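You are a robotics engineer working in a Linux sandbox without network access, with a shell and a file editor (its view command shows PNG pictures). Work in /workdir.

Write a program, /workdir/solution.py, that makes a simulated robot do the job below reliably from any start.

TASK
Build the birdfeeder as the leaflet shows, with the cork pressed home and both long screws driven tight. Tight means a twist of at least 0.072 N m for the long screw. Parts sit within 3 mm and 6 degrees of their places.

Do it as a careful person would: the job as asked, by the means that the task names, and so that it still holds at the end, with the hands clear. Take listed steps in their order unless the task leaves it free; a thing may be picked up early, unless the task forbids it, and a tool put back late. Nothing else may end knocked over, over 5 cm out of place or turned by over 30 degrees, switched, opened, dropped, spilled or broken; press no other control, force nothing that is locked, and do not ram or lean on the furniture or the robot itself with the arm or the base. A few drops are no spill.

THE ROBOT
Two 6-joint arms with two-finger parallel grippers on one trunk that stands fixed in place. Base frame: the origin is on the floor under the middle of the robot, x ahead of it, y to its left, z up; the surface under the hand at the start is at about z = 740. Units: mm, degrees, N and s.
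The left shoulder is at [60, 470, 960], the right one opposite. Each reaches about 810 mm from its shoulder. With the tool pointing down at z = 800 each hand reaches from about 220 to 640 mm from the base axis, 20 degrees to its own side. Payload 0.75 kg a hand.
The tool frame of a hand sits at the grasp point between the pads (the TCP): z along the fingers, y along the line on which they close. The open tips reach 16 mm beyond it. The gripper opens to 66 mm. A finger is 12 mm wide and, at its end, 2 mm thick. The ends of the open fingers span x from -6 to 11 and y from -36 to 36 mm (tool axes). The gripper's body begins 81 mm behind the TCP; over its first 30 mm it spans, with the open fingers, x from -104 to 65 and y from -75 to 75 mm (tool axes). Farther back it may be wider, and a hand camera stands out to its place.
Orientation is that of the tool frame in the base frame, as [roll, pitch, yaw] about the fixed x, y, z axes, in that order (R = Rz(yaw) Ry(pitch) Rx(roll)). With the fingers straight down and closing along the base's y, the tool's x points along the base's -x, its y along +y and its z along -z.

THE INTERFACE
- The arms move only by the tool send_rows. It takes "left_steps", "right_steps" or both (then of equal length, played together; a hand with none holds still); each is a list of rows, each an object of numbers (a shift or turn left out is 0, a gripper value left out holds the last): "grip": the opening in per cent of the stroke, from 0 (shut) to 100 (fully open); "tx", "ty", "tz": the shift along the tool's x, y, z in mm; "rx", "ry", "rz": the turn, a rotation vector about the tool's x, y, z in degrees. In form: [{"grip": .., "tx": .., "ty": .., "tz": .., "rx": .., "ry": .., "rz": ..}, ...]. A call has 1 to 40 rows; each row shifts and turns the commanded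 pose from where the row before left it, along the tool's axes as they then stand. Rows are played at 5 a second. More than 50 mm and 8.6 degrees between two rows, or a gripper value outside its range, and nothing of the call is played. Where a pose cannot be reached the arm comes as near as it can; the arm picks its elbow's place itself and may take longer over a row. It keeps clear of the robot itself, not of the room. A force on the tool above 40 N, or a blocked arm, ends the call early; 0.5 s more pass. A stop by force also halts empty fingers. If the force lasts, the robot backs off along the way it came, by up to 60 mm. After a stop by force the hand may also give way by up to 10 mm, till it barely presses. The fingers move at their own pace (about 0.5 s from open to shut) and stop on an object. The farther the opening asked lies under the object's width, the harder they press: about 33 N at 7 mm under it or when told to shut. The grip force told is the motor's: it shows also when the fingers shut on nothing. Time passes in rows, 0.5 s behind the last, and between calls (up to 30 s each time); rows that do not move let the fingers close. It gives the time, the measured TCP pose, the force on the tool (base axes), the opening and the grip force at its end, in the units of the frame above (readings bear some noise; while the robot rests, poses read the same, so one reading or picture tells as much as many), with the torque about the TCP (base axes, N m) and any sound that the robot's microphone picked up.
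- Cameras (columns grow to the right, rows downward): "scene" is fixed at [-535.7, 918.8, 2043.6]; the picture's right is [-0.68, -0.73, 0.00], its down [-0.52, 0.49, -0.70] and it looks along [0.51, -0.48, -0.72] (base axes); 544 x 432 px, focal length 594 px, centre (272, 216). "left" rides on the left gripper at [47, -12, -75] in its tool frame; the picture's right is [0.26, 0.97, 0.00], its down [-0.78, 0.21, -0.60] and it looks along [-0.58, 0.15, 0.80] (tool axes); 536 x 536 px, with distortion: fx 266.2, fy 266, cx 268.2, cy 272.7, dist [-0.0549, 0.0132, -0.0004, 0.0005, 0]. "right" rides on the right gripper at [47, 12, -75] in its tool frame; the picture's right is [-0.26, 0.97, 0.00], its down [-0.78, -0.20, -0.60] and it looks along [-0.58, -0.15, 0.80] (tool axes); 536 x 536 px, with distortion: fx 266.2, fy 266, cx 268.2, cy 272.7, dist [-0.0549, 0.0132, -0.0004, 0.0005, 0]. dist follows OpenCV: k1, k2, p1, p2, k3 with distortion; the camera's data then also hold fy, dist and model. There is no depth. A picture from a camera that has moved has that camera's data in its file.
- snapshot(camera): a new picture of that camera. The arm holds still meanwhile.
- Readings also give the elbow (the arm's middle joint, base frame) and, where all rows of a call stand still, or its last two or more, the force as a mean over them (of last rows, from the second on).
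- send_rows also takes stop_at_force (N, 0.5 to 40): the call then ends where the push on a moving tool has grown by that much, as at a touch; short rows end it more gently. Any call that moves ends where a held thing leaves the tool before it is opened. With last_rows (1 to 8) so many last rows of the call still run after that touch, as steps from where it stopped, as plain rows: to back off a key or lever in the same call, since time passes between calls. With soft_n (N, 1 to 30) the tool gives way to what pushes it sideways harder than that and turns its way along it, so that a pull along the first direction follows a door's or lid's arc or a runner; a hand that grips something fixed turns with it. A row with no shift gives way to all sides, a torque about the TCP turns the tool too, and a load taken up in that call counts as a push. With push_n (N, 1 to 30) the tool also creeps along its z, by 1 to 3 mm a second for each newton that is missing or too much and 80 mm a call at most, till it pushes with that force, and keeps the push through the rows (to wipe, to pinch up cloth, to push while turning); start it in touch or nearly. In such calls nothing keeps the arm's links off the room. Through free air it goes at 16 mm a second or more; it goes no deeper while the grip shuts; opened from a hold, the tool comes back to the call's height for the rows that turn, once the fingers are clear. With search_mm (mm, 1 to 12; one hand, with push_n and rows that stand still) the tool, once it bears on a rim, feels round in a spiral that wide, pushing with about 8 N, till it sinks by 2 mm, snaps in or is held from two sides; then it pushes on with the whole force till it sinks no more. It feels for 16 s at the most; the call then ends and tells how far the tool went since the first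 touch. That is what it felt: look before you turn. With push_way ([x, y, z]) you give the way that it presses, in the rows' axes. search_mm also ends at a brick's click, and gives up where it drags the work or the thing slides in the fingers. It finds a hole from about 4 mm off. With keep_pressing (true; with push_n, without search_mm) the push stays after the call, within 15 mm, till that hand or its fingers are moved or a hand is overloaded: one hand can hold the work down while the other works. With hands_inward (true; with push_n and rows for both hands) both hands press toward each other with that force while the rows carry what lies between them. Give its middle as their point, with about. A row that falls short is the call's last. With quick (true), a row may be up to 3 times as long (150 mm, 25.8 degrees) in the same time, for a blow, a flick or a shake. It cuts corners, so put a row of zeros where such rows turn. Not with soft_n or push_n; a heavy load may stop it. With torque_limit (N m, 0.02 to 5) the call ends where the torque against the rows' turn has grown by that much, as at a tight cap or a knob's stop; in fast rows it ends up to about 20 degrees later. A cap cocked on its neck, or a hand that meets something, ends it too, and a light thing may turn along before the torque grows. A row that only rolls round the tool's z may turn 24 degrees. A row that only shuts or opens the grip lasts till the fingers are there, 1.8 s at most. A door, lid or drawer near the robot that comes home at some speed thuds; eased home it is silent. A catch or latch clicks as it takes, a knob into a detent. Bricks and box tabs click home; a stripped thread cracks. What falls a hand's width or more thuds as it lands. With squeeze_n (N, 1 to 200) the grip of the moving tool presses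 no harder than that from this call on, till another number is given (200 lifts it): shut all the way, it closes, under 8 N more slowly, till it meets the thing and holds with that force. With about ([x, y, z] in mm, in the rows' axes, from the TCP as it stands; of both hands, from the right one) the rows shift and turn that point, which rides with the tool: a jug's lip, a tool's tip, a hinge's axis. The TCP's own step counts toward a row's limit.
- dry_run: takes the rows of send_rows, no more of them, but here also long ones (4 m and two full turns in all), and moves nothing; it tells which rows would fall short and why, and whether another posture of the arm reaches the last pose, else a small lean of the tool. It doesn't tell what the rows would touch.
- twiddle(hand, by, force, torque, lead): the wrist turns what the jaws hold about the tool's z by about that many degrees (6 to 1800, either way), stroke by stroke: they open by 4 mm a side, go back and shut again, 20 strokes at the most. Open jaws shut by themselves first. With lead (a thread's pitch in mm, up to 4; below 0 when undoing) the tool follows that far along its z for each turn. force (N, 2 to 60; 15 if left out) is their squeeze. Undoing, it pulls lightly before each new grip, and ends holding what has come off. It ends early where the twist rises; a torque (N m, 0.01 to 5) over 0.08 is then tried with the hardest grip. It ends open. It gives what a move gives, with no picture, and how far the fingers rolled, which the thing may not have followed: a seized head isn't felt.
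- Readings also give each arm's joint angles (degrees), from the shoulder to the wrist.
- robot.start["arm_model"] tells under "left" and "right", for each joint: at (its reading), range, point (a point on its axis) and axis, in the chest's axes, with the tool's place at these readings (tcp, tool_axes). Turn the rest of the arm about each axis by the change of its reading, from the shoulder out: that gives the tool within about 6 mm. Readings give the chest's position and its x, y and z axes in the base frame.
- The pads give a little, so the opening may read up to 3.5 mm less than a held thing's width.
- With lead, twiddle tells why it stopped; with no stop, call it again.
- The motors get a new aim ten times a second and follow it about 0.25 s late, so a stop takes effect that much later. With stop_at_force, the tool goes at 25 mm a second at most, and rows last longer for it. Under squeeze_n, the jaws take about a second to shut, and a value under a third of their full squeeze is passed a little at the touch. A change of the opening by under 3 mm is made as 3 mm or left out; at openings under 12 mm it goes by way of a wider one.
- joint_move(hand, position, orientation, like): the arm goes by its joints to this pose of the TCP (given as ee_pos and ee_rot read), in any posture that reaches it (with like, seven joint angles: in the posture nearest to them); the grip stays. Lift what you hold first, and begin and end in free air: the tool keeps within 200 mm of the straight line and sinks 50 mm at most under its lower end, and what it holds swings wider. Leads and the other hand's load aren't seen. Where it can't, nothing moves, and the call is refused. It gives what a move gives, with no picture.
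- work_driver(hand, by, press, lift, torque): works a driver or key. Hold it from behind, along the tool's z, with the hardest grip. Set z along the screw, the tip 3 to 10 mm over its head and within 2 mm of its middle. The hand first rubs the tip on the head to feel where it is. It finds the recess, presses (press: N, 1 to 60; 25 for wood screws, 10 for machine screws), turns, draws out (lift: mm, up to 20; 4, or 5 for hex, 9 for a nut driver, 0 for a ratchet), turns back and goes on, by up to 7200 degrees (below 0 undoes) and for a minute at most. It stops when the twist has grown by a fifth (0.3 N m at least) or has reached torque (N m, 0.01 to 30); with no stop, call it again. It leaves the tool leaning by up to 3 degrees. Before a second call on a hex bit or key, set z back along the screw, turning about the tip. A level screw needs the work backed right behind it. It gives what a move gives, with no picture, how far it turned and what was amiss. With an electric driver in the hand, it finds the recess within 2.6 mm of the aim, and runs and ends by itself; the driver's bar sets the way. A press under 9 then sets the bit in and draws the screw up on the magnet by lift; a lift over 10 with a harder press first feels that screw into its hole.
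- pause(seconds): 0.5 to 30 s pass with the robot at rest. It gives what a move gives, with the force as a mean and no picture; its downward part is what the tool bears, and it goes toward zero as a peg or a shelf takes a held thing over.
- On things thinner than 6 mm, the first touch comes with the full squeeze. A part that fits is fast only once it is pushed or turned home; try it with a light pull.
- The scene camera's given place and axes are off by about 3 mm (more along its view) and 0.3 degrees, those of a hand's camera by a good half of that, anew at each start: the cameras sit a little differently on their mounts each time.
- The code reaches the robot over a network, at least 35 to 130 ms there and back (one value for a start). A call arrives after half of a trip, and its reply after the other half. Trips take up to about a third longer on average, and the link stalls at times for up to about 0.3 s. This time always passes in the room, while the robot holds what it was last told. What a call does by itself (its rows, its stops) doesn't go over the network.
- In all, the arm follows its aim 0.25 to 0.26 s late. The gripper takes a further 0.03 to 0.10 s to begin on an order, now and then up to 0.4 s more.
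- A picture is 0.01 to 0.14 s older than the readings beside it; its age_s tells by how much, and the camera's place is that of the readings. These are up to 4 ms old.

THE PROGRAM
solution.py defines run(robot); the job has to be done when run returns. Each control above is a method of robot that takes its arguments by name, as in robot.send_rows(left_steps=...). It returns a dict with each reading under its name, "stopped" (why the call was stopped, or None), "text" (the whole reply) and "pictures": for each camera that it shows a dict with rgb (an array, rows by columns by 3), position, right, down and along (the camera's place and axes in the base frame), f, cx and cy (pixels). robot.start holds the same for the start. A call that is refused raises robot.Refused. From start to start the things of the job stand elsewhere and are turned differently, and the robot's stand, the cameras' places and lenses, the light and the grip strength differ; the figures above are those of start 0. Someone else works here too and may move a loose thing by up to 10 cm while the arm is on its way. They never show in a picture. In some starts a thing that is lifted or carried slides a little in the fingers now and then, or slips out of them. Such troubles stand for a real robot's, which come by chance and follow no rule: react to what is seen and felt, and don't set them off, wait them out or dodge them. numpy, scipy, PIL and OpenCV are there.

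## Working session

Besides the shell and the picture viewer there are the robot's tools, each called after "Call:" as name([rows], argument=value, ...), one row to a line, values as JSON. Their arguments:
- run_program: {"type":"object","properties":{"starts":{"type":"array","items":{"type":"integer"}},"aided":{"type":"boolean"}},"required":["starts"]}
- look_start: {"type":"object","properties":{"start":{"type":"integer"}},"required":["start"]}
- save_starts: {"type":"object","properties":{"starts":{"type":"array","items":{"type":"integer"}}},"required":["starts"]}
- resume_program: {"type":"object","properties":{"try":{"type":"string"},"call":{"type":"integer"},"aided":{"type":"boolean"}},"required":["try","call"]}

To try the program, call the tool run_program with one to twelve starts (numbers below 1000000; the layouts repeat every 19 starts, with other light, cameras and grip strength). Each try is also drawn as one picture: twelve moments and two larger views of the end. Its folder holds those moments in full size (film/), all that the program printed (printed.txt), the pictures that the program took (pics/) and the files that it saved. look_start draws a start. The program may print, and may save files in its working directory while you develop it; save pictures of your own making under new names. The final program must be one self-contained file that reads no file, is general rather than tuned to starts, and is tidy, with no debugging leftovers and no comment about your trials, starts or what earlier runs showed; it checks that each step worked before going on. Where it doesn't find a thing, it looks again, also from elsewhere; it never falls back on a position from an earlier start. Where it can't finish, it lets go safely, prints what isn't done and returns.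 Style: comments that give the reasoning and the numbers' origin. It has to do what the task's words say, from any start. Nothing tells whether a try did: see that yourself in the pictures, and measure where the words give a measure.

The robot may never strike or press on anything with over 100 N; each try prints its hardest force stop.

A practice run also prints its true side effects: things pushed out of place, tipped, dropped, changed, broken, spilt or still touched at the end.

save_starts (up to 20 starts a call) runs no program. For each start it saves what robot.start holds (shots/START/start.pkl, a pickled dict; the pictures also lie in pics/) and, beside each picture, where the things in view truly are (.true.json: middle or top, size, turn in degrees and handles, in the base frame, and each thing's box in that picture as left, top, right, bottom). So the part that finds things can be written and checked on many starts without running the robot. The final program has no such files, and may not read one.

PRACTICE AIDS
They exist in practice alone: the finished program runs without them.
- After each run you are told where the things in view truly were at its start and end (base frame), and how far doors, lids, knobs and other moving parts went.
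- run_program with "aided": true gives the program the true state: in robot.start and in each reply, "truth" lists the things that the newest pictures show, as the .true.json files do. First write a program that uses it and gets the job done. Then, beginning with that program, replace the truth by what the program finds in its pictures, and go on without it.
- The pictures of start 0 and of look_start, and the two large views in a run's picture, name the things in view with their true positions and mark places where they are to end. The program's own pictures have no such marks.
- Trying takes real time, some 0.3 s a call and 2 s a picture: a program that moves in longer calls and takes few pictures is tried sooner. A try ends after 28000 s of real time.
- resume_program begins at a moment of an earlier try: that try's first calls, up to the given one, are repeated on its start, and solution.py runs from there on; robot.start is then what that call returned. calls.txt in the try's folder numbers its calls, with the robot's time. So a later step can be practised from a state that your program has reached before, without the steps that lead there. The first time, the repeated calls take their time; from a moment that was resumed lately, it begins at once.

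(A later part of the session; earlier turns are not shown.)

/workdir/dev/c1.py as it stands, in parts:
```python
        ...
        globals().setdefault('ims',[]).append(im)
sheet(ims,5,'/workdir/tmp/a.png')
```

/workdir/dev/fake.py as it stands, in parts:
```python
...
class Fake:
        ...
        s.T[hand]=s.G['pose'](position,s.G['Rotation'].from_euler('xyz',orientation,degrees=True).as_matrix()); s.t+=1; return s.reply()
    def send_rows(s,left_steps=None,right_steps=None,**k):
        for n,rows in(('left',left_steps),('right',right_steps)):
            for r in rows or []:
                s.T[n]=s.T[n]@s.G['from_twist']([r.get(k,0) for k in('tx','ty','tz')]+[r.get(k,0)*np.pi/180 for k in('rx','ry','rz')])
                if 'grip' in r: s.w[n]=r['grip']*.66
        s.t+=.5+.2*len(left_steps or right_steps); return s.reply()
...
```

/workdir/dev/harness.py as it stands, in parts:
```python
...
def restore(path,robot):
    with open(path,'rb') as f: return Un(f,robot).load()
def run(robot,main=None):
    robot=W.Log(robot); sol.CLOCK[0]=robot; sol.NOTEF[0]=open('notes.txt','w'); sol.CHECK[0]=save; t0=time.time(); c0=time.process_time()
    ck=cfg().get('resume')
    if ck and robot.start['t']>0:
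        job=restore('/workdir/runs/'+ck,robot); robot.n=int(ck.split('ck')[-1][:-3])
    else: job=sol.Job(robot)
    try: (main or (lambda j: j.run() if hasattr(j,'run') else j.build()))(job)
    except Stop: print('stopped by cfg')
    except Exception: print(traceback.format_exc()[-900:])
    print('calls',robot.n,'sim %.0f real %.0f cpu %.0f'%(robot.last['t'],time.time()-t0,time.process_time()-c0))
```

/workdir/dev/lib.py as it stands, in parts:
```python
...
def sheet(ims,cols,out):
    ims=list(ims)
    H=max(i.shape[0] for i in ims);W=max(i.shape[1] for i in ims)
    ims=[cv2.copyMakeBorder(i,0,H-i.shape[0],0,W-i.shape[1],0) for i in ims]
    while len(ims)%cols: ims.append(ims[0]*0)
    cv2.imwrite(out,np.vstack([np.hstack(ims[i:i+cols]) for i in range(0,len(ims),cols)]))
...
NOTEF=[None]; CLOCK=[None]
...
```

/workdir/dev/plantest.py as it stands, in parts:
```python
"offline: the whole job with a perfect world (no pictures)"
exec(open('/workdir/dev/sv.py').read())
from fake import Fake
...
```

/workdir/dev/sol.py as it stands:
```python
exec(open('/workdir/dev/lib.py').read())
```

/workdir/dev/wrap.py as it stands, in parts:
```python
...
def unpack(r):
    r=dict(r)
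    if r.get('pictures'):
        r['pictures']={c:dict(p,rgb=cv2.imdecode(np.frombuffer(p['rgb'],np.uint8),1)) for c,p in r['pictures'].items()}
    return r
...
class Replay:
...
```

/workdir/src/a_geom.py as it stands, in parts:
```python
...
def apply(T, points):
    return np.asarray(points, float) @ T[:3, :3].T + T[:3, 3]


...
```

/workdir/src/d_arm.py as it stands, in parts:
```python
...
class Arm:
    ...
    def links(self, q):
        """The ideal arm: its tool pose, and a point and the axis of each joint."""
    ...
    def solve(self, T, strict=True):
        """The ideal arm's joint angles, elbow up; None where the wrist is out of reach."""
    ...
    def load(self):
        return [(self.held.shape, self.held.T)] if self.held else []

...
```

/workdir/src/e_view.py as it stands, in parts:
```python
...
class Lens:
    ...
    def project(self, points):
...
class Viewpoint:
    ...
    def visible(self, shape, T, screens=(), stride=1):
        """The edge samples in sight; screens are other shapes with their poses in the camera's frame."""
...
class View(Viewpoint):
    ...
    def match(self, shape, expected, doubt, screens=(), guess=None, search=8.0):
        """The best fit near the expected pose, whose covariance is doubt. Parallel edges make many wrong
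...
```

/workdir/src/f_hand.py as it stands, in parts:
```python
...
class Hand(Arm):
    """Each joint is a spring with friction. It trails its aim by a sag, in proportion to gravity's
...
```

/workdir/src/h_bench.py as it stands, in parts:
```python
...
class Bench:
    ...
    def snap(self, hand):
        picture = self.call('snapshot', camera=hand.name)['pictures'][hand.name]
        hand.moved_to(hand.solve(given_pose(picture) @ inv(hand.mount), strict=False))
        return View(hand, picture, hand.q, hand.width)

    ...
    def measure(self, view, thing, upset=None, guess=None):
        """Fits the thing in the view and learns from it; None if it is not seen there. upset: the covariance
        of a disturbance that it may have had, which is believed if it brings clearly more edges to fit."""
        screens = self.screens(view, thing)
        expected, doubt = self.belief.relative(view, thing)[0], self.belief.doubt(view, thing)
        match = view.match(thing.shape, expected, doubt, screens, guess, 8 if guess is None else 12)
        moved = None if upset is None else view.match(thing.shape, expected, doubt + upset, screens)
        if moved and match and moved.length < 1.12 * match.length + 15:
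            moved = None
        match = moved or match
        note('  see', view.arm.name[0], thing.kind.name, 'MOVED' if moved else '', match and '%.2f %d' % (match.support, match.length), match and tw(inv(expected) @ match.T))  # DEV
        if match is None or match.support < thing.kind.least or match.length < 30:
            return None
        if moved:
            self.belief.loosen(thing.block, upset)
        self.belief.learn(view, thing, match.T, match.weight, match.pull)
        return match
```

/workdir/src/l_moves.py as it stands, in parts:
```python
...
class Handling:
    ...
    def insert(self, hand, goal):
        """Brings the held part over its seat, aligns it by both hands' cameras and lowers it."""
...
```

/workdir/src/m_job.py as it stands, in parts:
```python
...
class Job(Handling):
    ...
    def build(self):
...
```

```bash
cd /workdir && head -150 runs/013_start20/notes.txt | cut -c1-170
```

```text
  5   12   see l base  0.70 1761 [ 1.26 -3.16 2.15 -2.09 -2.01 -0.82]
  7   17   see l base  0.68 1475 [-1.65 4.28 -1.7  1.02 1.  -0.83]
  9   24   see l base  0.71 2033 [ 0.48 -0.49 0.04 -0.01 -0.01 0.01]
 11   29   see l base  0.67 1647 [ 0.96 1.62 -1.4 -0.05 -0.2 -0.03]
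 13   33   see l base  0.64 194 [ 0.26 0.  -0.1 -0.01 -0.  0.01]
 15   38   see l base  0.66 1023 [ 0.2 -0.35 -0.25 -0.04 -0.03 -0. ]
 17   43   see l base  0.52 8 [-0.27 0.22 0.06 0.01 0.01 -0.01]
 19   46   see l base  None None
 22   58   see r base  0.66 1734 [ 9.6  0.11 -5.91 2.05 -1.43 -2.69]
 24   62   see r base  0.66 1735 [ 2.97 1.8 -0.12 0.27 -0.06 0.31]
 26   67   see r base  0.67 2170 [ 0.21 -0.04 0.55 -0.01 0.04 0.02]
 28   74   see r base  0.69 1717 [-0.93 0.91 -0.69 0.15 0.01 0.01]
 30   81   see r base  None None
 32   84   see r base  0.66 1424 [-0.36 -1.1  0.51 -0.04 -0.12 -0.05]
 34   88   see r base  None None
 35   93 find leaflet 0.37 0.72 [746.8 276. 740. ] -100.46
 35   93 find leaflet 0.37 0.71 [747.6 277.1 740. ] -100.35
 35   93 find leaflet 0.36 0.54 [751.2 298.4 740. ] -100.48
 35   93 find leaflet 0.31 0.50 [766.5 380.6 740. ] -100.62
 35   93 find leaflet 0.32 0.36 [737.6 225.5 740. ] -100.64
 35   93 find leaflet 0.31 0.37 [761.6 354.6 740. ] -100.53
 35   93 find roof 0.38 0.64 [ 311.8 -208.7 740. ] 90.22
 35   93 find driver 0.39 0.36 [ 529.5 -334.3 740. ] 89.08
 35   93 find driver block 0.28 0.42 [ 526.3 -377.6 740. ] 89.79
 35   93 find screw block 0.25 0.43 [ 531. -189.1 740. ] 88.99
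 35   93 find perch rack 0.42 0.47 [320.3 288.1 740. ] 89.71
 35   93 find gable 0.31 0.55 [365.1 487.6 740. ] -107.84
 35   93 find gable 0.30 0.54 [496.4 430.9 740. ] -121.37
 35   93 find wedge 0.52 0.55 [245.3 106. 740. ] 97.90
 35   93 find pane rack 0.32 0.43 [486.8 262.1 740. ] 89.82
 35   93 find perch 0.56 0.42 [389.4 335. 746. ] 92.14
 35   93 find perch 0.54 0.40 [261.6 300.6 746. ] 90.85
 35   93 find perch 0.12 0.37 [190.5 590. 755.7] 89.42
 35   93 find perch 0.10 0.36 [ 566.8 -412.2 746. ] 90.03
 35   93 find perch 0.08 0.40 [183.6 212.4 746. ] 89.71
 35   93 find perch 0.10 0.36 [179.9 510.8 746. ] 89.92
 35   93 find perch 0.08 0.39 [183.2 189.6 746. ] 89.80
 35   93 find perch 0.08 0.36 [185.6 319.9 755.7] 89.70
 35   93 find perch 0.08 0.35 [179.3 374.2 746. ] 89.16
 35   93 find perch 0.08 0.34 [186.4 273.4 746. ] 89.47
 35   93 find cork 0.55 0.46 [ 488.6 -105.2 740. ] 0.00
 35   93 find hanger 0.24 0.50 [ 443.1 -235.4 740. ] 83.63
 35   93 ===== the base
 35   93 way 1.00 [338. 30.] ['wedge']
 35   93 plan wedge left cost 6.82 grasp [-15.6 12.5 178.2] goal [467.1 59.2 756. ] -89.77 0
 37  126   see l wedge  0.50 363 [-0.33 -0.65 0.59 -0.01 -0.02 0.02]
 39  129   see l wedge  0.40 390 [ 0.  -0.25 0.35 -0.  -0.02 0.01]
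 39  129   settle 2.08
 40  131   settle 1.32
 41  135   settle 0.60
 42  136 grip wedge 39.50 [-0.31 0.25 0.28 -0.08 0.05 0.17]
 44  139   see l wedge MOVED 0.43 425 [ 0.34 -1.01 1.06 -6.97 -0.96 -1.3 ]
 46  154 watch own 0.42 with [0.49 0.57]
 48  161   see l base  0.53 775 [-0.05 -0.11 0.55 -0.  -0.08 -0.01]
 48  161   see l wedge MOVED 0.49 474 [-0.24 -0.31 0.85 -1.6  0.65 0.18]
 49  161   see r base  0.65 1910 [ 0.19 -0.24 0.23 0.03 -0.02 0.01]
 49  161   see r wedge  0.33 130 [ 0.23 0.02 -0.4  0.11 0.64 0.05]
 49  161   off [-0.7 1.3 30.9] [1.04 1.64 0.53] sd [0.1 0.11 0.13 0.25 0.16 0.09]
 51  164   see l base  0.53 818 [-0.1  0.03 -0.18 0.03 -0.04 -0.01]
 51  164   see l wedge MOVED 0.53 518 [-0.35 -0.05 0.72 -0.16 -0.22 -0.04]
 52  164   see r base  0.63 1794 [-0.02 -0.03 0.06 0.01 0.01 0.01]
 52  164   see r wedge MOVED 0.52 198 [ 1.56 -0.12 -0.58 0.4 -0.28 0.09]
 52  164   off [-2.42 0.92 11.46] [-0.03 0.04 -0.29] sd [0.96 0.21 0.64 0.51 0.31 0.18]
 52  164   miss [2.72 1.02 0.05]
 53  167   miss [0.38 0.51 0.1 ]
 54  169   miss [0.33 0.81 0.28]
 56  174   inside [ 0.45 -0.36 1.11] [-0.02 -0.06 -0.05]
 58  176   see l base  0.52 918 [ 0.73 0.37 0.11 0.02 -0.02 -0.01]
 58  176   see l wedge  0.48 448 [ 0.02 0.11 -0.04 -0.24 -0.05 -0. ]
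 59  176   see r base  0.63 1800 [-0.12 -0.3  0.05 -0.  -0.01 0.03]
 59  176   see r wedge  0.53 172 [0.03 0.01 0.  0.  0.06 0.01]
 59  176   off [ 0.55 -1.44 2.82] [-0.24 0.14 -0.03] sd [0.12 0.09 0.12 0.23 0.11 0.08]
 61  179   see l base  0.52 926 [-0.09 0.23 -0.04 0.01 -0.02 0. ]
 61  179   see l wedge  0.46 435 [ 0.02 0.03 0.04 -0.01 0.02 0.01]
 62  179   see r base  0.62 1757 [-0.15 -0.1  0.02 -0.01 -0.  0. ]
 62  179   see r wedge MOVED 0.45 174 [-0.75 -0.51 -0.33 0.58 0.19 -0.12]
 62  179   off [-0.33 -0.84 12.69] [-0.22 -0.41 -0.11] sd [0.95 0.22 0.64 0.52 0.32 0.19]
 62  179   miss [0.45 0.88 0.37]
 63  182   miss [0.39 0.89 0.2 ]
 64  184   miss [0.27 0.55 0.13]
 66  188   inside [ 0.75 -0.46 1.13] [-0.11 -0.16 -0.24]
 68  191   see l base  0.53 933 [-0.07 -0.23 0.12 -0.  -0.01 0.04]
 68  191   see l wedge MOVED 0.50 489 [-0.5  0.47 -0.23 -0.54 -0.9  0.25]
 69  191   see r base  0.62 1817 [ 0.13 0.04 0.04 0.  -0.01 0.03]
 69  191   see r wedge MOVED 0.52 172 [ 1.77 -0.09 0.82 0.33 0.99 -0.04]
 69  191   off [ 0.33 -1.52 3.13] [-0.19 0.13 0.1 ] sd [1.44 0.24 0.85 0.58 0.35 0.19]
 71  194   see l base  0.54 913 [-0.11 0.11 0.02 -0.  -0.  0.01]
 71  194   see l wedge  0.47 440 [-0.29 0.13 -0.2 -0.24 0.03 0.02]
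 72  194   see r base  0.64 1804 [-0.11 -0.08 0.03 -0.  -0.01 0.01]
 72  194   see r wedge  0.45 173 [-0.06 -0.04 -0.07 -0.  0.01 0.01]
 72  194   off [ 0.82 -1.5 13.45] [-0.37 0.13 0.07] sd [0.3 0.09 0.24 0.23 0.11 0.08]
 72  194   miss [0.89 1.53 0.43]
 73  196   miss [0.25 1.04 0.1 ]
 74  198   miss [2.05 0.46 0.42]
 76  203   inside [ 0.93 -0.5  4.91] [-0.26 -0.32 -0.04]
 78  213   wiggled [ 0.02 -0.64 0.08] [-0.06 -0.02 -0.09]
 80  215   see l base  0.52 912 [ 0.69 0.49 0.14 -0.  -0.01 0.2 ]
 80  215   see l wedge MOVED 0.55 507 [ 0.41 0.2 -0.01 1.16 0.56 0.37]
 81  215   see r base  0.63 1785 [ 0.  0.15 -0.  -0.  -0.  0.03]
 81  215   see r wedge  0.50 162 [-0.08 -0.04 0.03 0.  -0.16 -0.01]
 81  215   off [ 0.4 -1.81 3.12] [ 0.03 -1.38 0.07] sd [0.13 0.1 0.13 0.25 0.15 0.09]
 83  218   see l base  0.52 882 [-0.32 -0.04 -0.09 -0.01 0.01 0.02]
 83  218   see l wedge  0.51 466 [-0.  0.02 0.01 0.03 0.03 -0. ]
 84  218   see r base  0.63 1782 [-0.09 -0.1 -0.03 -0.01 -0.  0.03]
 84  218   see r wedge  0.47 182 [-0.05 -0.05 -0.01 0.  -0.05 -0. ]
 84  218   off [ 0.63 -1.98 13.7 ] [-0.05 -1.52 0.02] sd [0.12 0.08 0.11 0.18 0.1 0.06]
 84  218   miss [0.66 1.99 0.59]
 85  221   miss [1.05 0.71 0.18]
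 86  223   miss [1.22 1.73 0.28]
 88  228   inside [ 0.93 -0.74 1.75] [-0.21 -0.13 0.12]
 90  230   see l base  0.53 932 [ 0.75 0.05 -0.04 0.  -0.  0.03]
 90  230   see l wedge  0.55 502 [-0.01 0.01 -0.01 0.03 0.  0.01]
 91  230   see r base  0.63 1771 [0.06 0.09 0.04 0.  0.  0. ]
 91  230   see r wedge  0.51 167 [-0.01 -0.05 -0.01 0.02 0.  -0. ]
 91  230   off [ 0.27 -1.2  2.61] [-0.27 -0.19 0.2 ] sd [0.11 0.07 0.1 0.15 0.08 0.06]
 93  233   see l base  0.47 850 [ 0.15 0.22 0.04 0.02 -0.01 0.02]
 93  233   see l wedge  0.46 426 [0.  0.02 0.02 0.03 0.01 0.01]
 94  233   see r base  0.63 1771 [ 0.13 0.2  0.09 -0.  0.01 0.05]
 94  233   see r wedge  0.48 182 [ 0.01 -0.04 -0.05 0.02 0.02 0.01]
 94  233   off [-0.26 -1.31 12.92] [-0.38 -0.24 0.17] sd [0.1 0.06 0.09 0.13 0.07 0.05]
 94  233 TROUBLE the base the wedge does not go in
 95  236 ===== the base
 95  236 way 0.01 [338. 30.] []
 95  236 plan wedge left cost 5.03 grasp [-15.6 12.5 178.2] goal [510. 520. 740.] 180.00 0.00
 98  250   see l wedge  0.45 415 [-0.  0.01 -0.04 0.03 -0.01 0. ]
104  259   see l wedge  0.41 319 [-1.07 0.22 0.57 -0.09 0.01 0.3 ]
104  259 ===== the base
104  259 way 0.01 [338. 30.] []
104  259 drag left 1.82 [-3.5 71. 34.5] 14
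107  274   see l base  0.67 2113 [ 0.07 0.16 -0.1 -0.  -0.  0.02]
109  277   see l base  0.50 925 [-0.1 -0.26 -0.16 0.02 0.  0.02]
109  277   settle 2.43
110  279   settle 1.49
111  282   settle 1.31
112  284   settle 1.23
114  287 grip base 7.60 [ 0.54 -1.18 -0.16 0.29 0.21 -0.01]
120  298   see l base  0.68 2111 [ 1.27 1.18 -0.18 0.06 0.05 0.32]
120  298 dragged [339.1 33.8 740. ] 90.82
120  298 ===== the wedge
120  298 plan wedge left cost 3.71 grasp [ 31.3  0. -177.3] goal [339.1 33.8 756. ] -89.18 0
122  306   see l wedge  0.40 290 [ 0.43 -0.17 0.04 -0.05 0.  0.01]
124  309   see l wedge  0.37 348 [-0.18 -0.21 0.08 -0.05 0.02 0.04]
124  309   settle 2.91
125  311   settle 1.52
126  315   settle 1.43
127  317   settle 2.24
129  320 grip wedge 38.90 [ 1.08 0.07 -1.13 0.12 0.3  0.03]
131  323   see l wedge MOVED 0.47 486 [ 0.72 0.02 2.04 0.43 -0.36 -0.1 ]
133  336 watch own 0.48 with [0.5 0.51 0.63]
135  342   see l base  0.56 1279 [ 0.12 0.03 0.24 -0.  -0.06 0.05]
```

View /workdir/runs/013_start20/film.png

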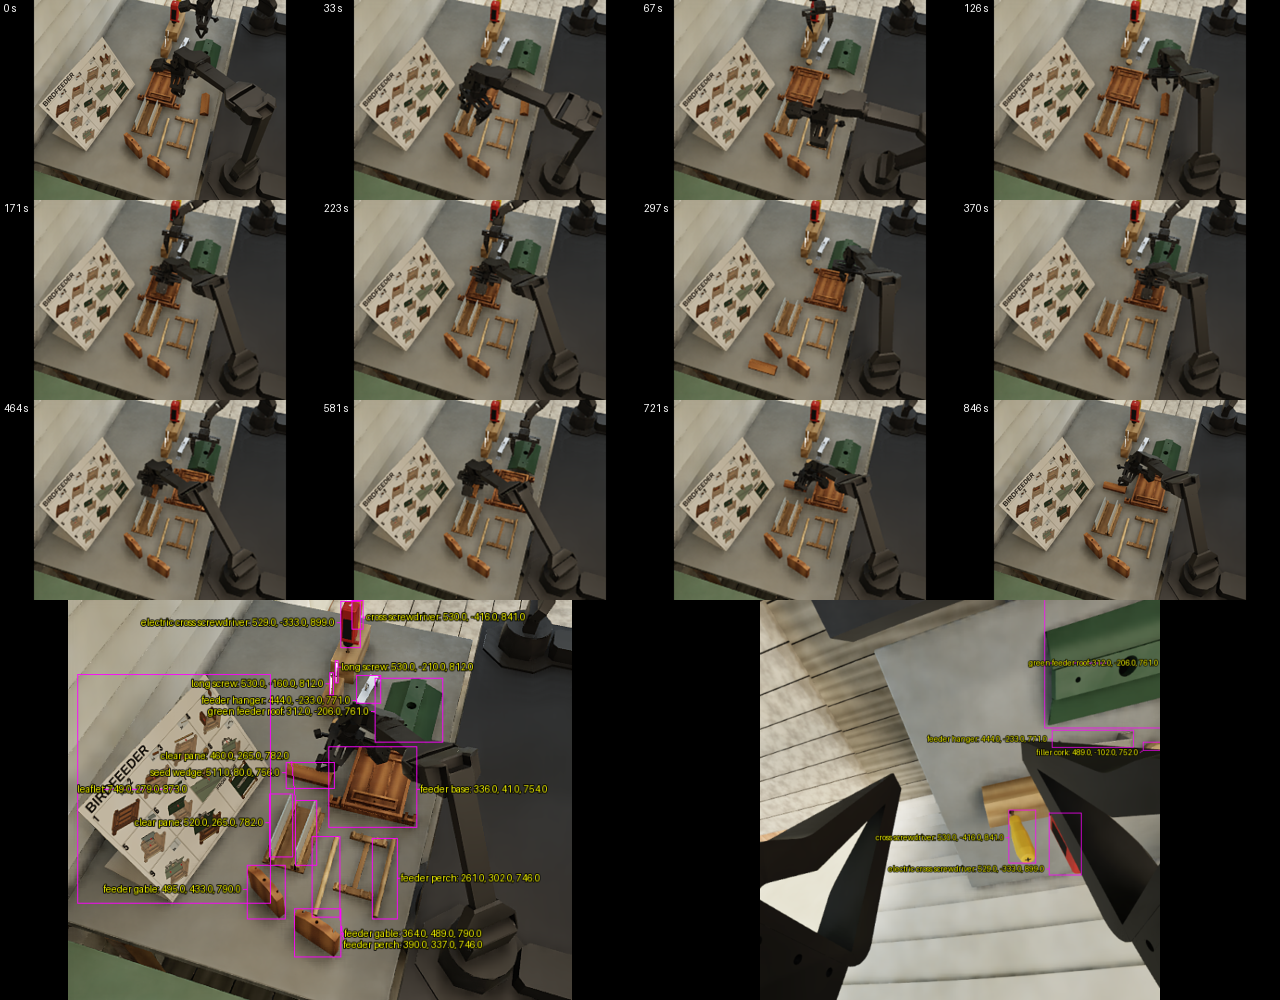

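```bash
cd /workdir && python - <<'E'
p='src/h_bench.py'; s=open(p).read()
s=s.replace("""        if match is None or match.support < thing.kind.least or match.length < 30:""","""        record(thing.kind.name, expected, match and match.T)  # DEV
        if match is None or match.support < thing.kind.least or match.length < 30:""")
open(p,'w').write(s)
E
cat >> dev/lib.py <<'E'
FITF=[None]
def record(*a):
    if FITF[0]: pickle.dump((CLOCK[0].n,)+a,FITF[0]); FITF[0].flush()
E
sed -i "s/sol.CHECK\[0\]=save;/sol.CHECK[0]=save; sol.FITF[0]=open('fits.pk','wb');/" dev/harness.py
cat > dev/replay.py <<'E'
"python dev/replay.py RUN [until] [ckN]: replays a logged run offline, writes notes2.txt and fits.pk"
import sys,glob,os; sys.path.insert(0,'/workdir/dev')
import harness, sol, wrap as W
run=glob.glob('/workdir/runs/'+sys.argv[1]+'*')[0]; os.chdir(run)
r=W.Replay(run,int(sys.argv[2]) if len(sys.argv)>2 else None); sol.CLOCK[0]=r; sol.NOTEF[0]=open('notes2.txt','w'); sol.FITF[0]=open('fits.pk','wb')
if len(sys.argv)>3: job=harness.restore(f'ck{sys.argv[3]}.pk',r); r.n=int(sys.argv[3])
else: job=sol.Job(r)
try: job.build()
except r.End as e: print('end',e)
E
cat > dev/ov.py <<'E'
"python dev/ov.py RUN n1,n2 [zoom] [names] -> tmp/a.png: fitted edges over the pictures, cropped to the last thing fitted"
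exec(open('/workdir/dev/sv.py').read())
run=glob.glob('/workdir/runs/'+sys.argv[1]+'*')[0]; L=load(run); F=[]
with open(run+'/fits.pk','rb') as f:
    while True:
        try: F.append(pickle.load(f))
        except EOFError: break
first=int(open(run+'/notes.txt').readline().split()[0]) if L[0][2]['t']>0 else 0
K={k.name:k for k in globals().values() if isinstance(k,Kind)}
size=int(sys.argv[3]) if len(sys.argv)>3 else 700
both=len(sys.argv)>4
b=Bench(Replay(run)); ims=[]
for n in map(int,sys.argv[2].split(',')):
    (nm,p),=unpack(L[n-first][2])['pictures'].items(); h=getattr(b,nm)
    v=View(h,p,h.q,66); v.blocked[:]=0
    fits=[(K[k].shape,T if T is not None else E) for m,k,E,T in F if m==n]
    px=v.lens.project(apply(fits[-1][1],fits[-1][0].corners)) if fits else np.array([[0,0],[536,536.]])
    c=(px.min(0)+px.max(0))/2; r=min(max(np.ptp(px,axis=0).max()/2+25,60),268); c=np.clip(c,r,536-r); sc=size/(2*r)
    M=np.array([[-sc,0,size/2+sc*c[0]],[0,-sc,size/2+sc*c[1]]])
    raw=cv2.warpAffine(np.asarray(p['rgb'])[:,:,::-1],M,(size,size),flags=cv2.INTER_CUBIC)
    g=np.percentile(raw,97); raw=(np.clip(raw/max(g,60),0,1)**.7*255).astype(np.uint8); im=raw.copy()
    for i,(sh,T) in enumerate(fits):
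        rows=v.visible(sh,T,[f for j,f in enumerate(fits) if j!=i])
        for u,w in v.lens.project(apply(T,rows[:,:3]))@M[:,:2].T+M[:,2]:
            cv2.circle(im,(int(round(u)),int(round(w))),1,[(0,255,255),(255,255,0),(0,255,0),(255,0,255)][(len(fits)-1-i)%4],-1)
    cv2.putText(im,f'{n} {nm}',(3,16),0,.6,(0,255,255)); ims+=[raw,im] if both else [im]
sheet(ims,min(len(ims),max(1,1500//size)),'/workdir/tmp/a.png')
E
python dev/replay.py 013 95 35; python dev/ov.py 013 58,59 700 both; sed -n 150,260p runs/013_start20/notes.txt | grep -v "see" | cut -c1-150
```

```text
the base: the wedge does not go in
end 95 wanted send_rows
136  342   off [-1.5 2.9 31.4] [0.33 1.66 0.1 ] sd [0.11 0.11 0.14 0.25 0.18 0.09]
139  346   off [-2.45 1.15 11.32] [ 0.63 0.19 -0.15] sd [0.1 0.1 0.15 0.25 0.19 0.09]
139  346   miss [2.6 1.2 0.72]
140  349   miss [0.33 0.95 0.06]
141  350   miss [0.63 1.87 0.43]
143  355   inside [ 0.8 -1.41 3.69] [-0.52 -0.24 0.19]
144  360   wiggled [ 0.31 -1.36 3.65] [-0.41 -0.33 0.22]
147  363   off [ 0.9 -4.73 14.12] [-4.67 -0.47 0.27] sd [0.1 0.1 0.11 0.25 0.14 0.08]
147  363   miss [1.15 5.03 4.95]
148  368   miss [0.9 2.54 0.13]
149  370   miss [1.04 0.81 0.27]
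151  375   inside [ 0.84 -1.22 3.19] [-0.26 -0.16 0.05]
152  382   wiggled [ 1.19 -3.06 1.84] [-0.55 -0.27 0.2 ]
155  384   off [-0.06 0.49 1.66] [0.68 0.53 0.36] sd [0.1 0.1 0.15 0.25 0.17 0.09]
158  387   off [ 1.  -0.67 14.32] [0.57 0.42 0.49] sd [0.08 0.08 0.11 0.18 0.13 0.06]
158  387   miss [1.5 0.86 0.74]
159  390   miss [1.82 0.64 0.3 ]
160  393   miss [0.75 0.32 0.11]
162  397   inside [ 0.79 -1.02 3.29] [-0.27 -0.22 0.35]
163  405   wiggled [ 1.61 -2.4  3.15] [-0.48 -0.23 0.15]
166  407   off [ 0.08 -4.49 13.14] [-4.41 0.01 -0.07] sd [0.11 0.1 0.12 0.25 0.14 0.08]
166  407   miss [0.14 4.69 4.56]
167  412   miss [1.12 0.76 0.05]
168  414   miss [0.23 0.94 0.06]
170  418   inside [ 1.08 -1.8  4.18] [-0.52 -0.19 -0.02]
172  428   wiggled [ 0.94 -3.45 3.95] [-0.51 -0.38 0.02]
175  431   off [ 0.54 -4.03 10.3 ] [-4.76 -0.14 -0.21] sd [0.09 0.1 0.11 0.25 0.14 0.09]
175  431 TROUBLE the wedge the wedge does not go in
176  434 ===== the wedge
176  434 plan wedge left cost 2.18 grasp [ 31.3  0. -177.3] goal [510. 80. 740.] -90.00 0.00
184  448 ===== the wedge
184  448 plan wedge left cost 3.80 grasp [ 15.7  0. -179.3] goal [338.5 36.2 756. ] -88.92 0
188  454   settle 2.05
189  456   settle 1.64
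190  460   settle 1.91
191  461   settle 4.84
193  465 grip wedge 38.90 [ 0.09 -1.15 -2.18 0.22 -0.03 -0.02]
196  472 watch own 0.43 with [0.41 0.47 0.48]
198  472   off [ 0.6 1.2 31. ] [ 0.2  0.1 -0.03] sd [0.08 0.09 0.1 0.18 0.12 0.07]
201  476   off [-1.58 -1.45 11.39] [-0.25 0.21 -0.09] sd [0.08 0.1 0.11 0.24 0.14 0.09]
201  476   miss [1.67 1.48 0.33]
202  478   miss [1.24 0.44 0.06]
203  480   miss [1.  0.98 0.44]
205  484   inside [-0.22 -0.72 2.38] [-0.21 -0.07 -0.39]
208  487   off [-0.29 -0.7  2.05] [0.03 0.18 0.01] sd [0.15 0.1 0.14 0.26 0.15 0.09]
211  490   off [-0.21 -0.99 12.77] [-0.16 -0.01 -0.08] sd [0.13 0.09 0.12 0.19 0.1 0.07]
211  490   miss [0.28 1.01 0.17]
212  492   miss [1.49 2.42 0.55]
213  494   miss [0.78 0.58 0.23]
215  499   inside [-0.25 0.43 1.64] [0.08 0.02 0.03]
218  501   off [ 0.04 -2.01 1.98] [-0.  0.35 -0.02] sd [0.15 0.1 0.14 0.26 0.15 0.09]
221  505   off [ 0.43 -2.32 15.26] [-0.19 0.37 0.15] sd [0.13 0.08 0.12 0.18 0.1 0.06]
221  505   miss [0.58 2.38 0.32]
222  508   miss [0.28 1.51 0.31]
```

View /workdir/tmp/a.png

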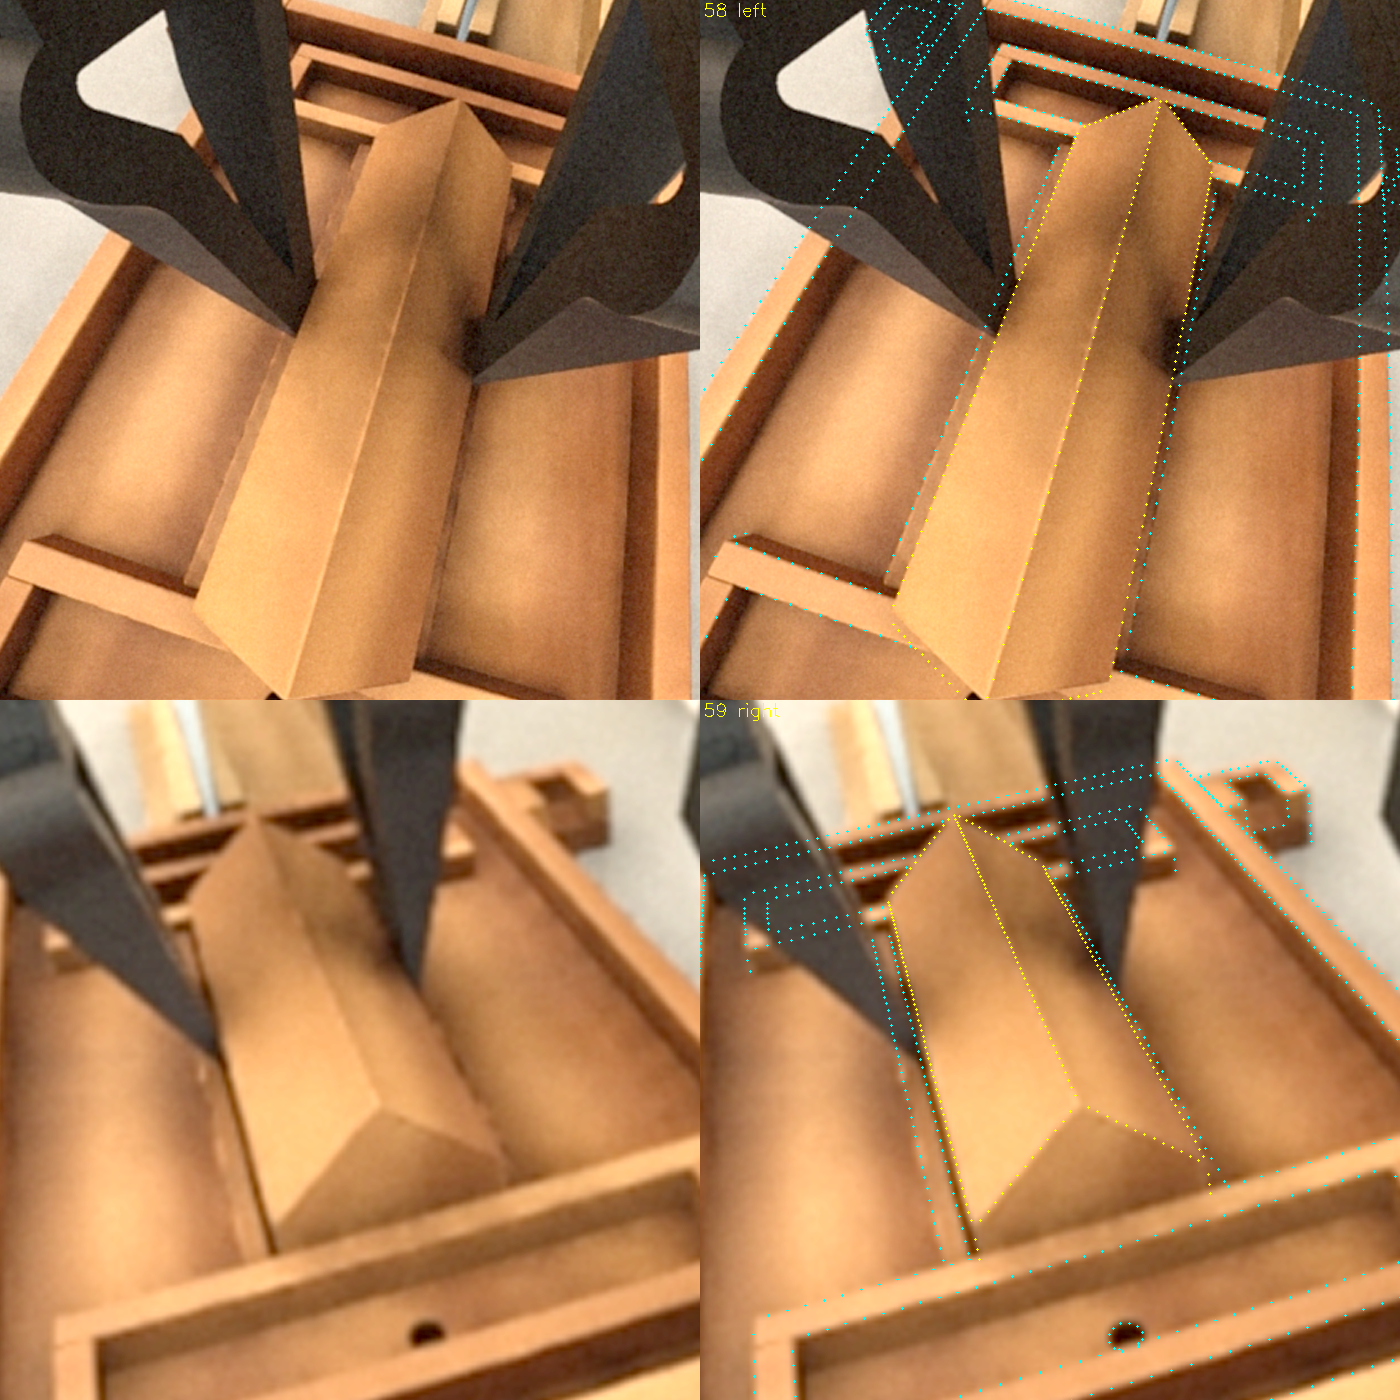

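```bash
cd /workdir && cat > tmp/r1.py <<'E'
import sys,glob,os,pickle; sys.path.insert(0,'/workdir/dev')
import harness, sol, wrap as W, numpy as np
run='/workdir/runs/013_start20'; os.chdir(run)
r=W.Replay(run); sol.CLOCK[0]=r; sol.NOTEF[0]=open('notes2.txt','w')
job=harness.restore('ck35.pk',r); r.n=35
D=[]
_f=sol.Hand.follow; _p=sol.Hand.play
def play(s,aims,width=None,**o):
    s._aims=[s.solve(a,False) for a in aims]; return _p(s,aims,width,**o)
def follow(s,path,speed,width=None,free=True):
    q0=s.q.copy(); l=s.lags.copy(); rep=_f(s,path,speed,width,free)
    D.append(dict(n=r.n,hand=s.name,q0=q0,goal=np.array(path[-1]),q=s.q.copy(),aims=np.array(s._aims),free=free,lags=l,held=s.held and s.held.kind.name,err=sol.apply(s.links(s.q)[0],sol.TIP)-sol.apply(s.links(path[-1])[0],sol.TIP)))
    return rep
sol.Hand.follow=follow; sol.Hand.play=play
try: job.build()
except BaseException as e: print('end',e)
pickle.dump(D,open('/workdir/tmp/D13.pk','wb'))
E
python tmp/r1.py; python - <<'E'
import pickle,numpy as np
np.set_printoptions(precision=2,suppress=True,linewidth=200,sign=' ',floatmode='fixed')
D=pickle.load(open('/workdir/tmp/D13.pk','rb'))
for d in D:
    if d['hand']=='left' and d['free'] and 120<d['n']<225:
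        print(d['n'],'want',np.clip(d['goal']-d['q0'],-9.9,9.9),'miss',d['q']-d['goal'],'aim-q',d['aims'][-2]-d['q'],'%.1f'%np.linalg.norm(d['err']))
print(D[-1]['lags'].T)
E
```

```text
the base: the wedge does not go in
the wedge: the wedge does not go in
the wedge: the wedge does not go in
the wedge: the wedge does not go in
the wedge: the left arm cannot reach
end gave up on the wedge
121 want [-9.90  9.90 -9.90 -2.11  9.90  9.90] miss [ 0.03  0.46 -0.53  0.01  0.19  0.02] aim-q [-0.29 -0.70  0.02 -0.13  0.13  0.42] 1.8
123 want [-0.21 -0.79  9.90 -0.07 -9.90  0.22] miss [-0.13 -0.12 -0.05 -0.06  0.58  0.27] aim-q [-0.15 -1.60 -0.10 -0.07 -0.38  0.16] 2.7
125 want [ 0.11  0.22 -0.23  0.13 -0.40 -0.19] miss [-0.06  0.17 -0.42 -0.03  0.14 -0.34] aim-q [ 0.52 -0.68 -0.63  0.22 -0.21  0.05] 1.5
126 want [-0.08  0.88  5.61 -0.05 -6.38  0.45] miss [ 0.02  0.00  0.25  0.05 -0.44  0.15] aim-q [-0.20 -0.59 -0.22 -0.11  0.32  0.26] 1.5
127 want [-0.02 -0.00 -0.25 -0.05  0.44 -0.14] miss [-0.01 -0.03 -0.25  0.02 -0.12 -0.01] aim-q [ 0.08 -1.34 -0.68 -0.08  0.50 -0.19] 2.2
128 want [ 0.01  0.03  0.25 -0.02  0.12  0.01] miss [-0.06 -0.03 -0.08  0.07  0.51 -0.10] aim-q [ 0.25 -1.08  0.09 -0.07 -0.09  0.20] 1.7
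133 want [ 9.90 -9.90  9.90  9.90 -9.90  9.90] miss [-0.21 -0.29  0.59  0.62 -0.53 -0.56] aim-q [ 0.68 -0.25 -0.61 -0.28  0.01  0.36] 1.3
137 want [ 0.58  2.13  0.73  0.03 -4.25 -0.75] miss [ 0.14 -0.04  0.28 -0.20 -0.20  0.07] aim-q [ 0.48 -0.31 -0.65  0.02  0.00  0.09] 1.7
140 want [-0.24  0.09 -0.00  0.78 -0.58 -0.81] miss [ 0.05  0.01 -0.15  0.03  0.12 -0.08] aim-q [-0.19 -0.34 -0.79 -0.11 -0.24  0.21] 1.1
141 want [-0.06 -0.01  0.15 -0.03 -0.12  0.08] miss [ 0.06  0.02 -0.12  0.24 -0.28 -0.25] aim-q [-0.10 -1.16 -0.37 -0.56  0.12  0.94] 2.1
142 want [-0.06 -0.02  0.12 -0.24  0.28  0.25] miss [ 0.05 -0.02  0.02 -0.05  0.05  0.24] aim-q [-0.10 -1.27 -0.47 -0.37  0.19  0.54] 0.5
148 want [ 0.81  1.11 -3.07 -6.76  5.10  6.40] miss [-0.12 -0.33  0.53  0.09 -0.03 -0.35] aim-q [ 0.66 -0.01 -1.85 -0.52  0.28  1.06] 2.6
149 want [ 0.12  0.35 -0.55 -0.09  0.03  0.34] miss [ 0.01 -0.21 -0.04 -0.15 -0.07  0.24] aim-q [ 0.57 -0.02 -1.47 -0.31  0.23  0.58] 2.4
150 want [-0.01  0.21  0.04  0.15  0.07 -0.24] miss [-0.01  0.01 -0.10 -0.20  0.56  0.21] aim-q [ 0.18 -0.17 -0.74  0.11 -0.33  0.00] 1.4
159 want [-0.01 -0.09  1.05  0.78 -1.51 -1.36] miss [-0.03 -0.09 -0.03 -0.20 -0.27  0.29] aim-q [ 0.22 -1.56 -0.57  0.17  0.18 -0.14] 2.0
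160 want [ 0.03  0.09  0.02  0.20  0.27 -0.30] miss [-0.02  0.14 -0.12  0.35  0.17 -0.27] aim-q [ 0.38 -0.29 -0.81 -0.34  0.14  0.36] 1.0
161 want [ 0.02 -0.14  0.11 -0.35 -0.17  0.27] miss [-0.02  0.10 -0.09 -0.05 -0.04  0.15] aim-q [ 0.35 -1.75 -0.50 -0.35 -0.01  0.56] 0.7
167 want [ 0.88  1.02 -2.82 -5.91  4.70  5.65] miss [ 0.11  0.06 -0.02  0.09 -0.05 -0.08] aim-q [ 0.47 -0.26 -1.46 -0.50  0.35  0.75] 1.2
168 want [-0.11 -0.06  0.00 -0.10  0.05  0.07] miss [ 0.05  0.09 -0.19 -0.02  0.04 -0.03] aim-q [-0.21 -1.59 -0.81 -0.41  0.23  0.70] 0.9
169 want [-0.05 -0.09  0.18  0.02 -0.04  0.03] miss [ 0.03 -0.03  0.09  0.11  0.08 -0.07] aim-q [-0.08 -1.69 -0.65 -0.33  0.01  0.61] 1.0
177 want [-9.90  9.90 -9.90 -2.35  9.90 -9.90] miss [ 0.13 -0.04  0.33 -0.18  0.04  0.38] aim-q [-0.30 -0.27 -1.83 -0.21  0.04 -0.24] 2.4
182 want [-0.84 -9.51  2.66 -0.24  6.89 -0.03] miss [-0.13  0.06  0.20 -0.12 -0.46 -0.08] aim-q [-0.12 -1.99 -0.85 -0.32  0.84  0.17] 2.5
185 want [-1.04  1.50 -4.40  2.29  4.51 -0.78] miss [ 0.09  0.21 -0.66 -0.24  0.79  0.08] aim-q [-0.28 -0.49 -1.02  0.23 -0.18 -0.18] 1.2
187 want [ 0.67  5.65  0.02  0.45 -6.13 -0.15] miss [ 0.02  0.20 -0.53  0.03  0.65 -0.16] aim-q [ 0.46 -0.57 -0.87  0.07 -0.55  0.02] 0.7
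189 want [-0.02  0.10 -0.09 -0.09 -0.46  0.25] miss [ 0.05  0.17 -0.45  0.02  0.10  0.15] aim-q [-0.02 -0.60 -0.76 -0.28 -0.21  0.34] 1.7
190 want [ 0.44  3.95 -0.97  0.12 -2.85 -0.11] miss [-0.05 -0.12  0.34 -0.08  0.05  0.10] aim-q [ 0.52 -0.36 -1.42  0.16 -0.18 -0.22] 1.9
191 want [ 0.05  0.12 -0.34  0.08 -0.05 -0.10] miss [-0.06  0.33  0.29  0.12 -0.46 -0.02] aim-q [ 0.42 -0.78 -1.45 -0.01  0.38 -0.12] 4.9
192 want [ 0.06 -0.33 -0.29 -0.12  0.46  0.02] miss [-0.06 -0.15 -0.10 -0.14 -0.04 -0.03] aim-q [ 0.44 -2.10 -1.13 -0.13  0.24  0.25] 2.7
196 want [ 9.90 -9.90  9.90 -2.49 -9.90  9.90] miss [-0.15  0.03 -0.01 -0.07 -0.11 -0.04] aim-q [ 0.63 -0.43 -0.32 -0.15 -0.08  0.47] 1.6
199 want [ 0.14  1.99  0.57  0.27 -2.77 -0.23] miss [ 0.13  0.20 -0.19  0.21 -0.29 -0.06] aim-q [ 0.45 -0.63 -0.12 -0.13  0.17 -0.05] 2.5
202 want [-0.10 -0.03 -0.01 -0.44  0.11  0.25] miss [-0.10  0.10  0.01 -0.09 -0.20 -0.09] aim-q [-0.07 -1.61 -0.74 -0.30  0.54  0.56] 1.5
203 want [ 0.10 -0.10 -0.02  0.09  0.20  0.09] miss [ 0.01 -0.35  0.05 -0.12 -0.15  0.08] aim-q [ 0.55 -1.68 -0.79  0.10  0.55  0.43] 3.3
204 want [-0.01  0.35 -0.05  0.12  0.15 -0.08] miss [ 0.03  0.21 -0.06  0.05  0.23  0.13] aim-q [ 0.12 -0.60 -0.87 -0.03  0.22 -0.20] 2.1
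212 want [-0.04  0.10  0.08 -0.12 -0.05  0.10] miss [-0.02  0.01  0.23 -0.06  0.28 -0.11] aim-q [ 0.04 -0.45 -0.47 -0.27 -0.17  0.56] 3.0
213 want [ 0.02 -0.01 -0.24  0.06 -0.28  0.11] miss [-0.01 -0.01 -0.03  0.36  0.07 -0.16] aim-q [ 0.30 -1.25 -1.15 -0.38 -0.03  0.64] 0.9
214 want [ 0.01  0.02  0.03 -0.36 -0.07  0.16] miss [-0.04  0.00 -0.08  0.40  0.24 -0.21] aim-q [ 0.30 -1.06 -0.52 -0.71 -0.19  0.72] 0.9
222 want [ 0.06  0.04  0.77 -0.46 -0.88  0.10] miss [-0.11  0.05  0.05  0.08  0.22 -0.04] aim-q [ 0.60 -0.83 -0.36 -0.50 -0.21  0.59] 1.7
223 want [ 0.11 -0.04 -0.05 -0.09 -0.22  0.04] miss [ 0.15  0.02  0.03 -0.29 -0.18  0.10] aim-q [ 0.41 -1.62 -1.07 -0.14  0.14  0.32] 0.7
224 want [-0.15 -0.02 -0.03  0.29  0.18 -0.10] miss [-0.11  0.01  0.02  0.01  0.23 -0.18] aim-q [-0.08 -1.39 -0.93 -0.04  0.12  0.16] 1.5
[[ 0.39  0.23 -0.54 -0.14  0.07  0.35]
 [ 0.35  0.07  0.43  0.15  0.21  0.26]]
```

```bash
cd /workdir && python - <<'E'
import sys; sys.path.insert(0,'dev')
from wrap import *
import re,collections
L=load('runs/013_start20')
C=collections.Counter()
for i,(n,k,r) in enumerate(L[1:],1):
    if n=='send_rows':
        t=r['text']; key=re.sub(r'-?\d+\.?\d*','#',t.split('\n')[0])[:300]; C[key]+=1
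        if C[key]<3: print(i,t[:330].replace('\n',' | '))
print(C)
print(L[141][2]['text']); 
for r in L[141][1]['left_steps']: print({k:round(v,2) for k,v in r.items()})
E
cat dev/t7.py dev/t8.py
```

```text
2 t: 7.2 | left_ee_pos: [354.1, 221.8, 980.4] | left_ee_rot: [179.2, -1.0, 179.9] | left_force: [-0.3, 0.6, -0.1] | left_wrist_torque: [0.03, -0.04, 0.02] | left_grip_width: 65.9 | left_gripper_force: 0.0 | left_joint angles: [40.1, 7.4, 0.0, 96.1, 0.1, 77.8, 40.0] | left_elbow: [135.1, 407.1, 1250.1] | right_ee_pos: [289.4, -471.2, 1068.4] | right_e
4 t: 11.6 | left_ee_pos: [387.0, 54.6, 1051.5] | left_ee_rot: [-168.5, 4.7, -168.7] | left_force: [11.1, -12.5, 6.3] | left_wrist_torque: [0.07, 0.12, -0.07] | left_grip_width: 65.9 | left_gripper_force: 0.1 | left_joint angles: [51.3, 27.1, 0.0, 54.0, 1.3, 86.6, 62.1] | left_elbow: [177.9, 322.0, 1200.0] | right_ee_pos: [289.6, -471.2, 1068.7] | rig
Counter({'t: #': 240})
t: 350.5
left_ee_pos: [334.9, 39.5, 788.0]
left_ee_rot: [-177.4, -19.7, -91.2]
left_force: [4.7, -7.1, -2.5]
left_wrist_torque: [0.1, 0.07, -0.02]
left_grip_width: 38.9
left_gripper_force: 31.3
left_joint angles: [53.6, 35.4, 0.0, 95.0, 17.9, 33.5, 129.2]
left_elbow: [192.0, 291.0, 1169.9]
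right_ee_pos: [331.7, -91.5, 874.8]
right_ee_rot: [176.5, 33.8, -96.0]
right_force: [2.7, 2.5, -0.7]
right_wrist_torque: [0.02, -0.13, 0.0]
right_grip_width: 65.9
right_gripper_force: 0.0
right_joint angles: [44.4, 17.6, 0.0, 111.2, 44.8, 34.6, -74.6]
right_elbow: [165.1, -366.9, 1227.9]
left joints allow a turn about the tool's z of: [300.0, -40.0]
chest position: [0.1, -0.2, 960.1]
chest axes: [[1.0, 0.0, 0.0], [0.0, 1.0, 0.0], [0.0, 0.0, 1.0]]
{'tx': -0.75, 'ty': 0.04, 'tz': 0.11, 'rx': -0.02, 'ry': -0.06, 'rz': -0.08}
{'tx': -2.13, 'ty': -0.42, 'tz': 0.35, 'rx': 0.04, 'ry': -0.13, 'rz': -0.3}
{'tx': -0.49, 'ty': -0.57, 'tz': -0.13, 'rx': 0.05, 'ry': -0.01, 'rz': -0.14}
{'tx': -0.0, 'ty': 0.0, 'tz': 0.0, 'rx': 0.0, 'ry': 0.0, 'rz': 0.0}
{'tx': 0.0, 'ty': 0.0, 'tz': 0.0, 'rx': 0.0, 'ry': 0.0, 'rz': 0.0}
{'tx': 3.36, 'ty': 0.71, 'tz': -0.38, 'rx': -0.03, 'ry': 0.22, 'rz': 0.5}
__name__='x'
exec(open('/workdir/dev/t4.py').read())
out,A=series(sys.argv[1]); S=out['left'][3:]; a=A['left']
for s in S:
    T=a.links(s['aim'])[0]; M=a.links(s['q'])[0]
    print(s['i'],T[:3,3].round(1),Rotation.from_matrix(T[:3,:3]).as_euler('xyz',degrees=True)[2].round(1),'|',M[:3,3],Rotation.from_matrix(M[:3,:3]).as_euler('xyz',degrees=True),s['M'][2])
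exec(open('/workdir/dev/lib.py').read())
L=pickle.load(open('/workdir/runs/006_start5/log.pkl','rb')); cams=pickle.load(open('/workdir/tmp/cams_006_start5.pkl','rb'))['cams']
ims=[]
for i in (4,19,28,121,138,141,144,189,192):
    (n,p),=L[i][2]['pictures'].items(); lens=Lens(p); im=cv2.resize(cv2.convertScaleAbs(p['rgb'][:,:,::-1],alpha=1.6),None,fx=1.2,fy=1.2,interpolation=cv2.INTER_CUBIC)
    for (x,z),col in (((160,825),(0,255,0)),((160,785),(0,255,255)),((190,740),(0,0,255))):
        P=np.c_[np.full(70,x),np.linspace(-690,690,70),np.full(70,z)]; c=apply(inv(cams[i]),P); c=c[(c[:,2]>20)&(np.abs(c[:,:2]).max(1)<1.2*c[:,2])]
        for u,v in lens.project(c)*1.2: cv2.circle(im,(int(u),int(v)),1,col,-1)
    im=im[::-1,::-1].copy(); cv2.putText(im,str(i),(3,14),0,.5,(0,255,255)); ims.append(im)
sheet(ims,3,'tmp/t.png')
```

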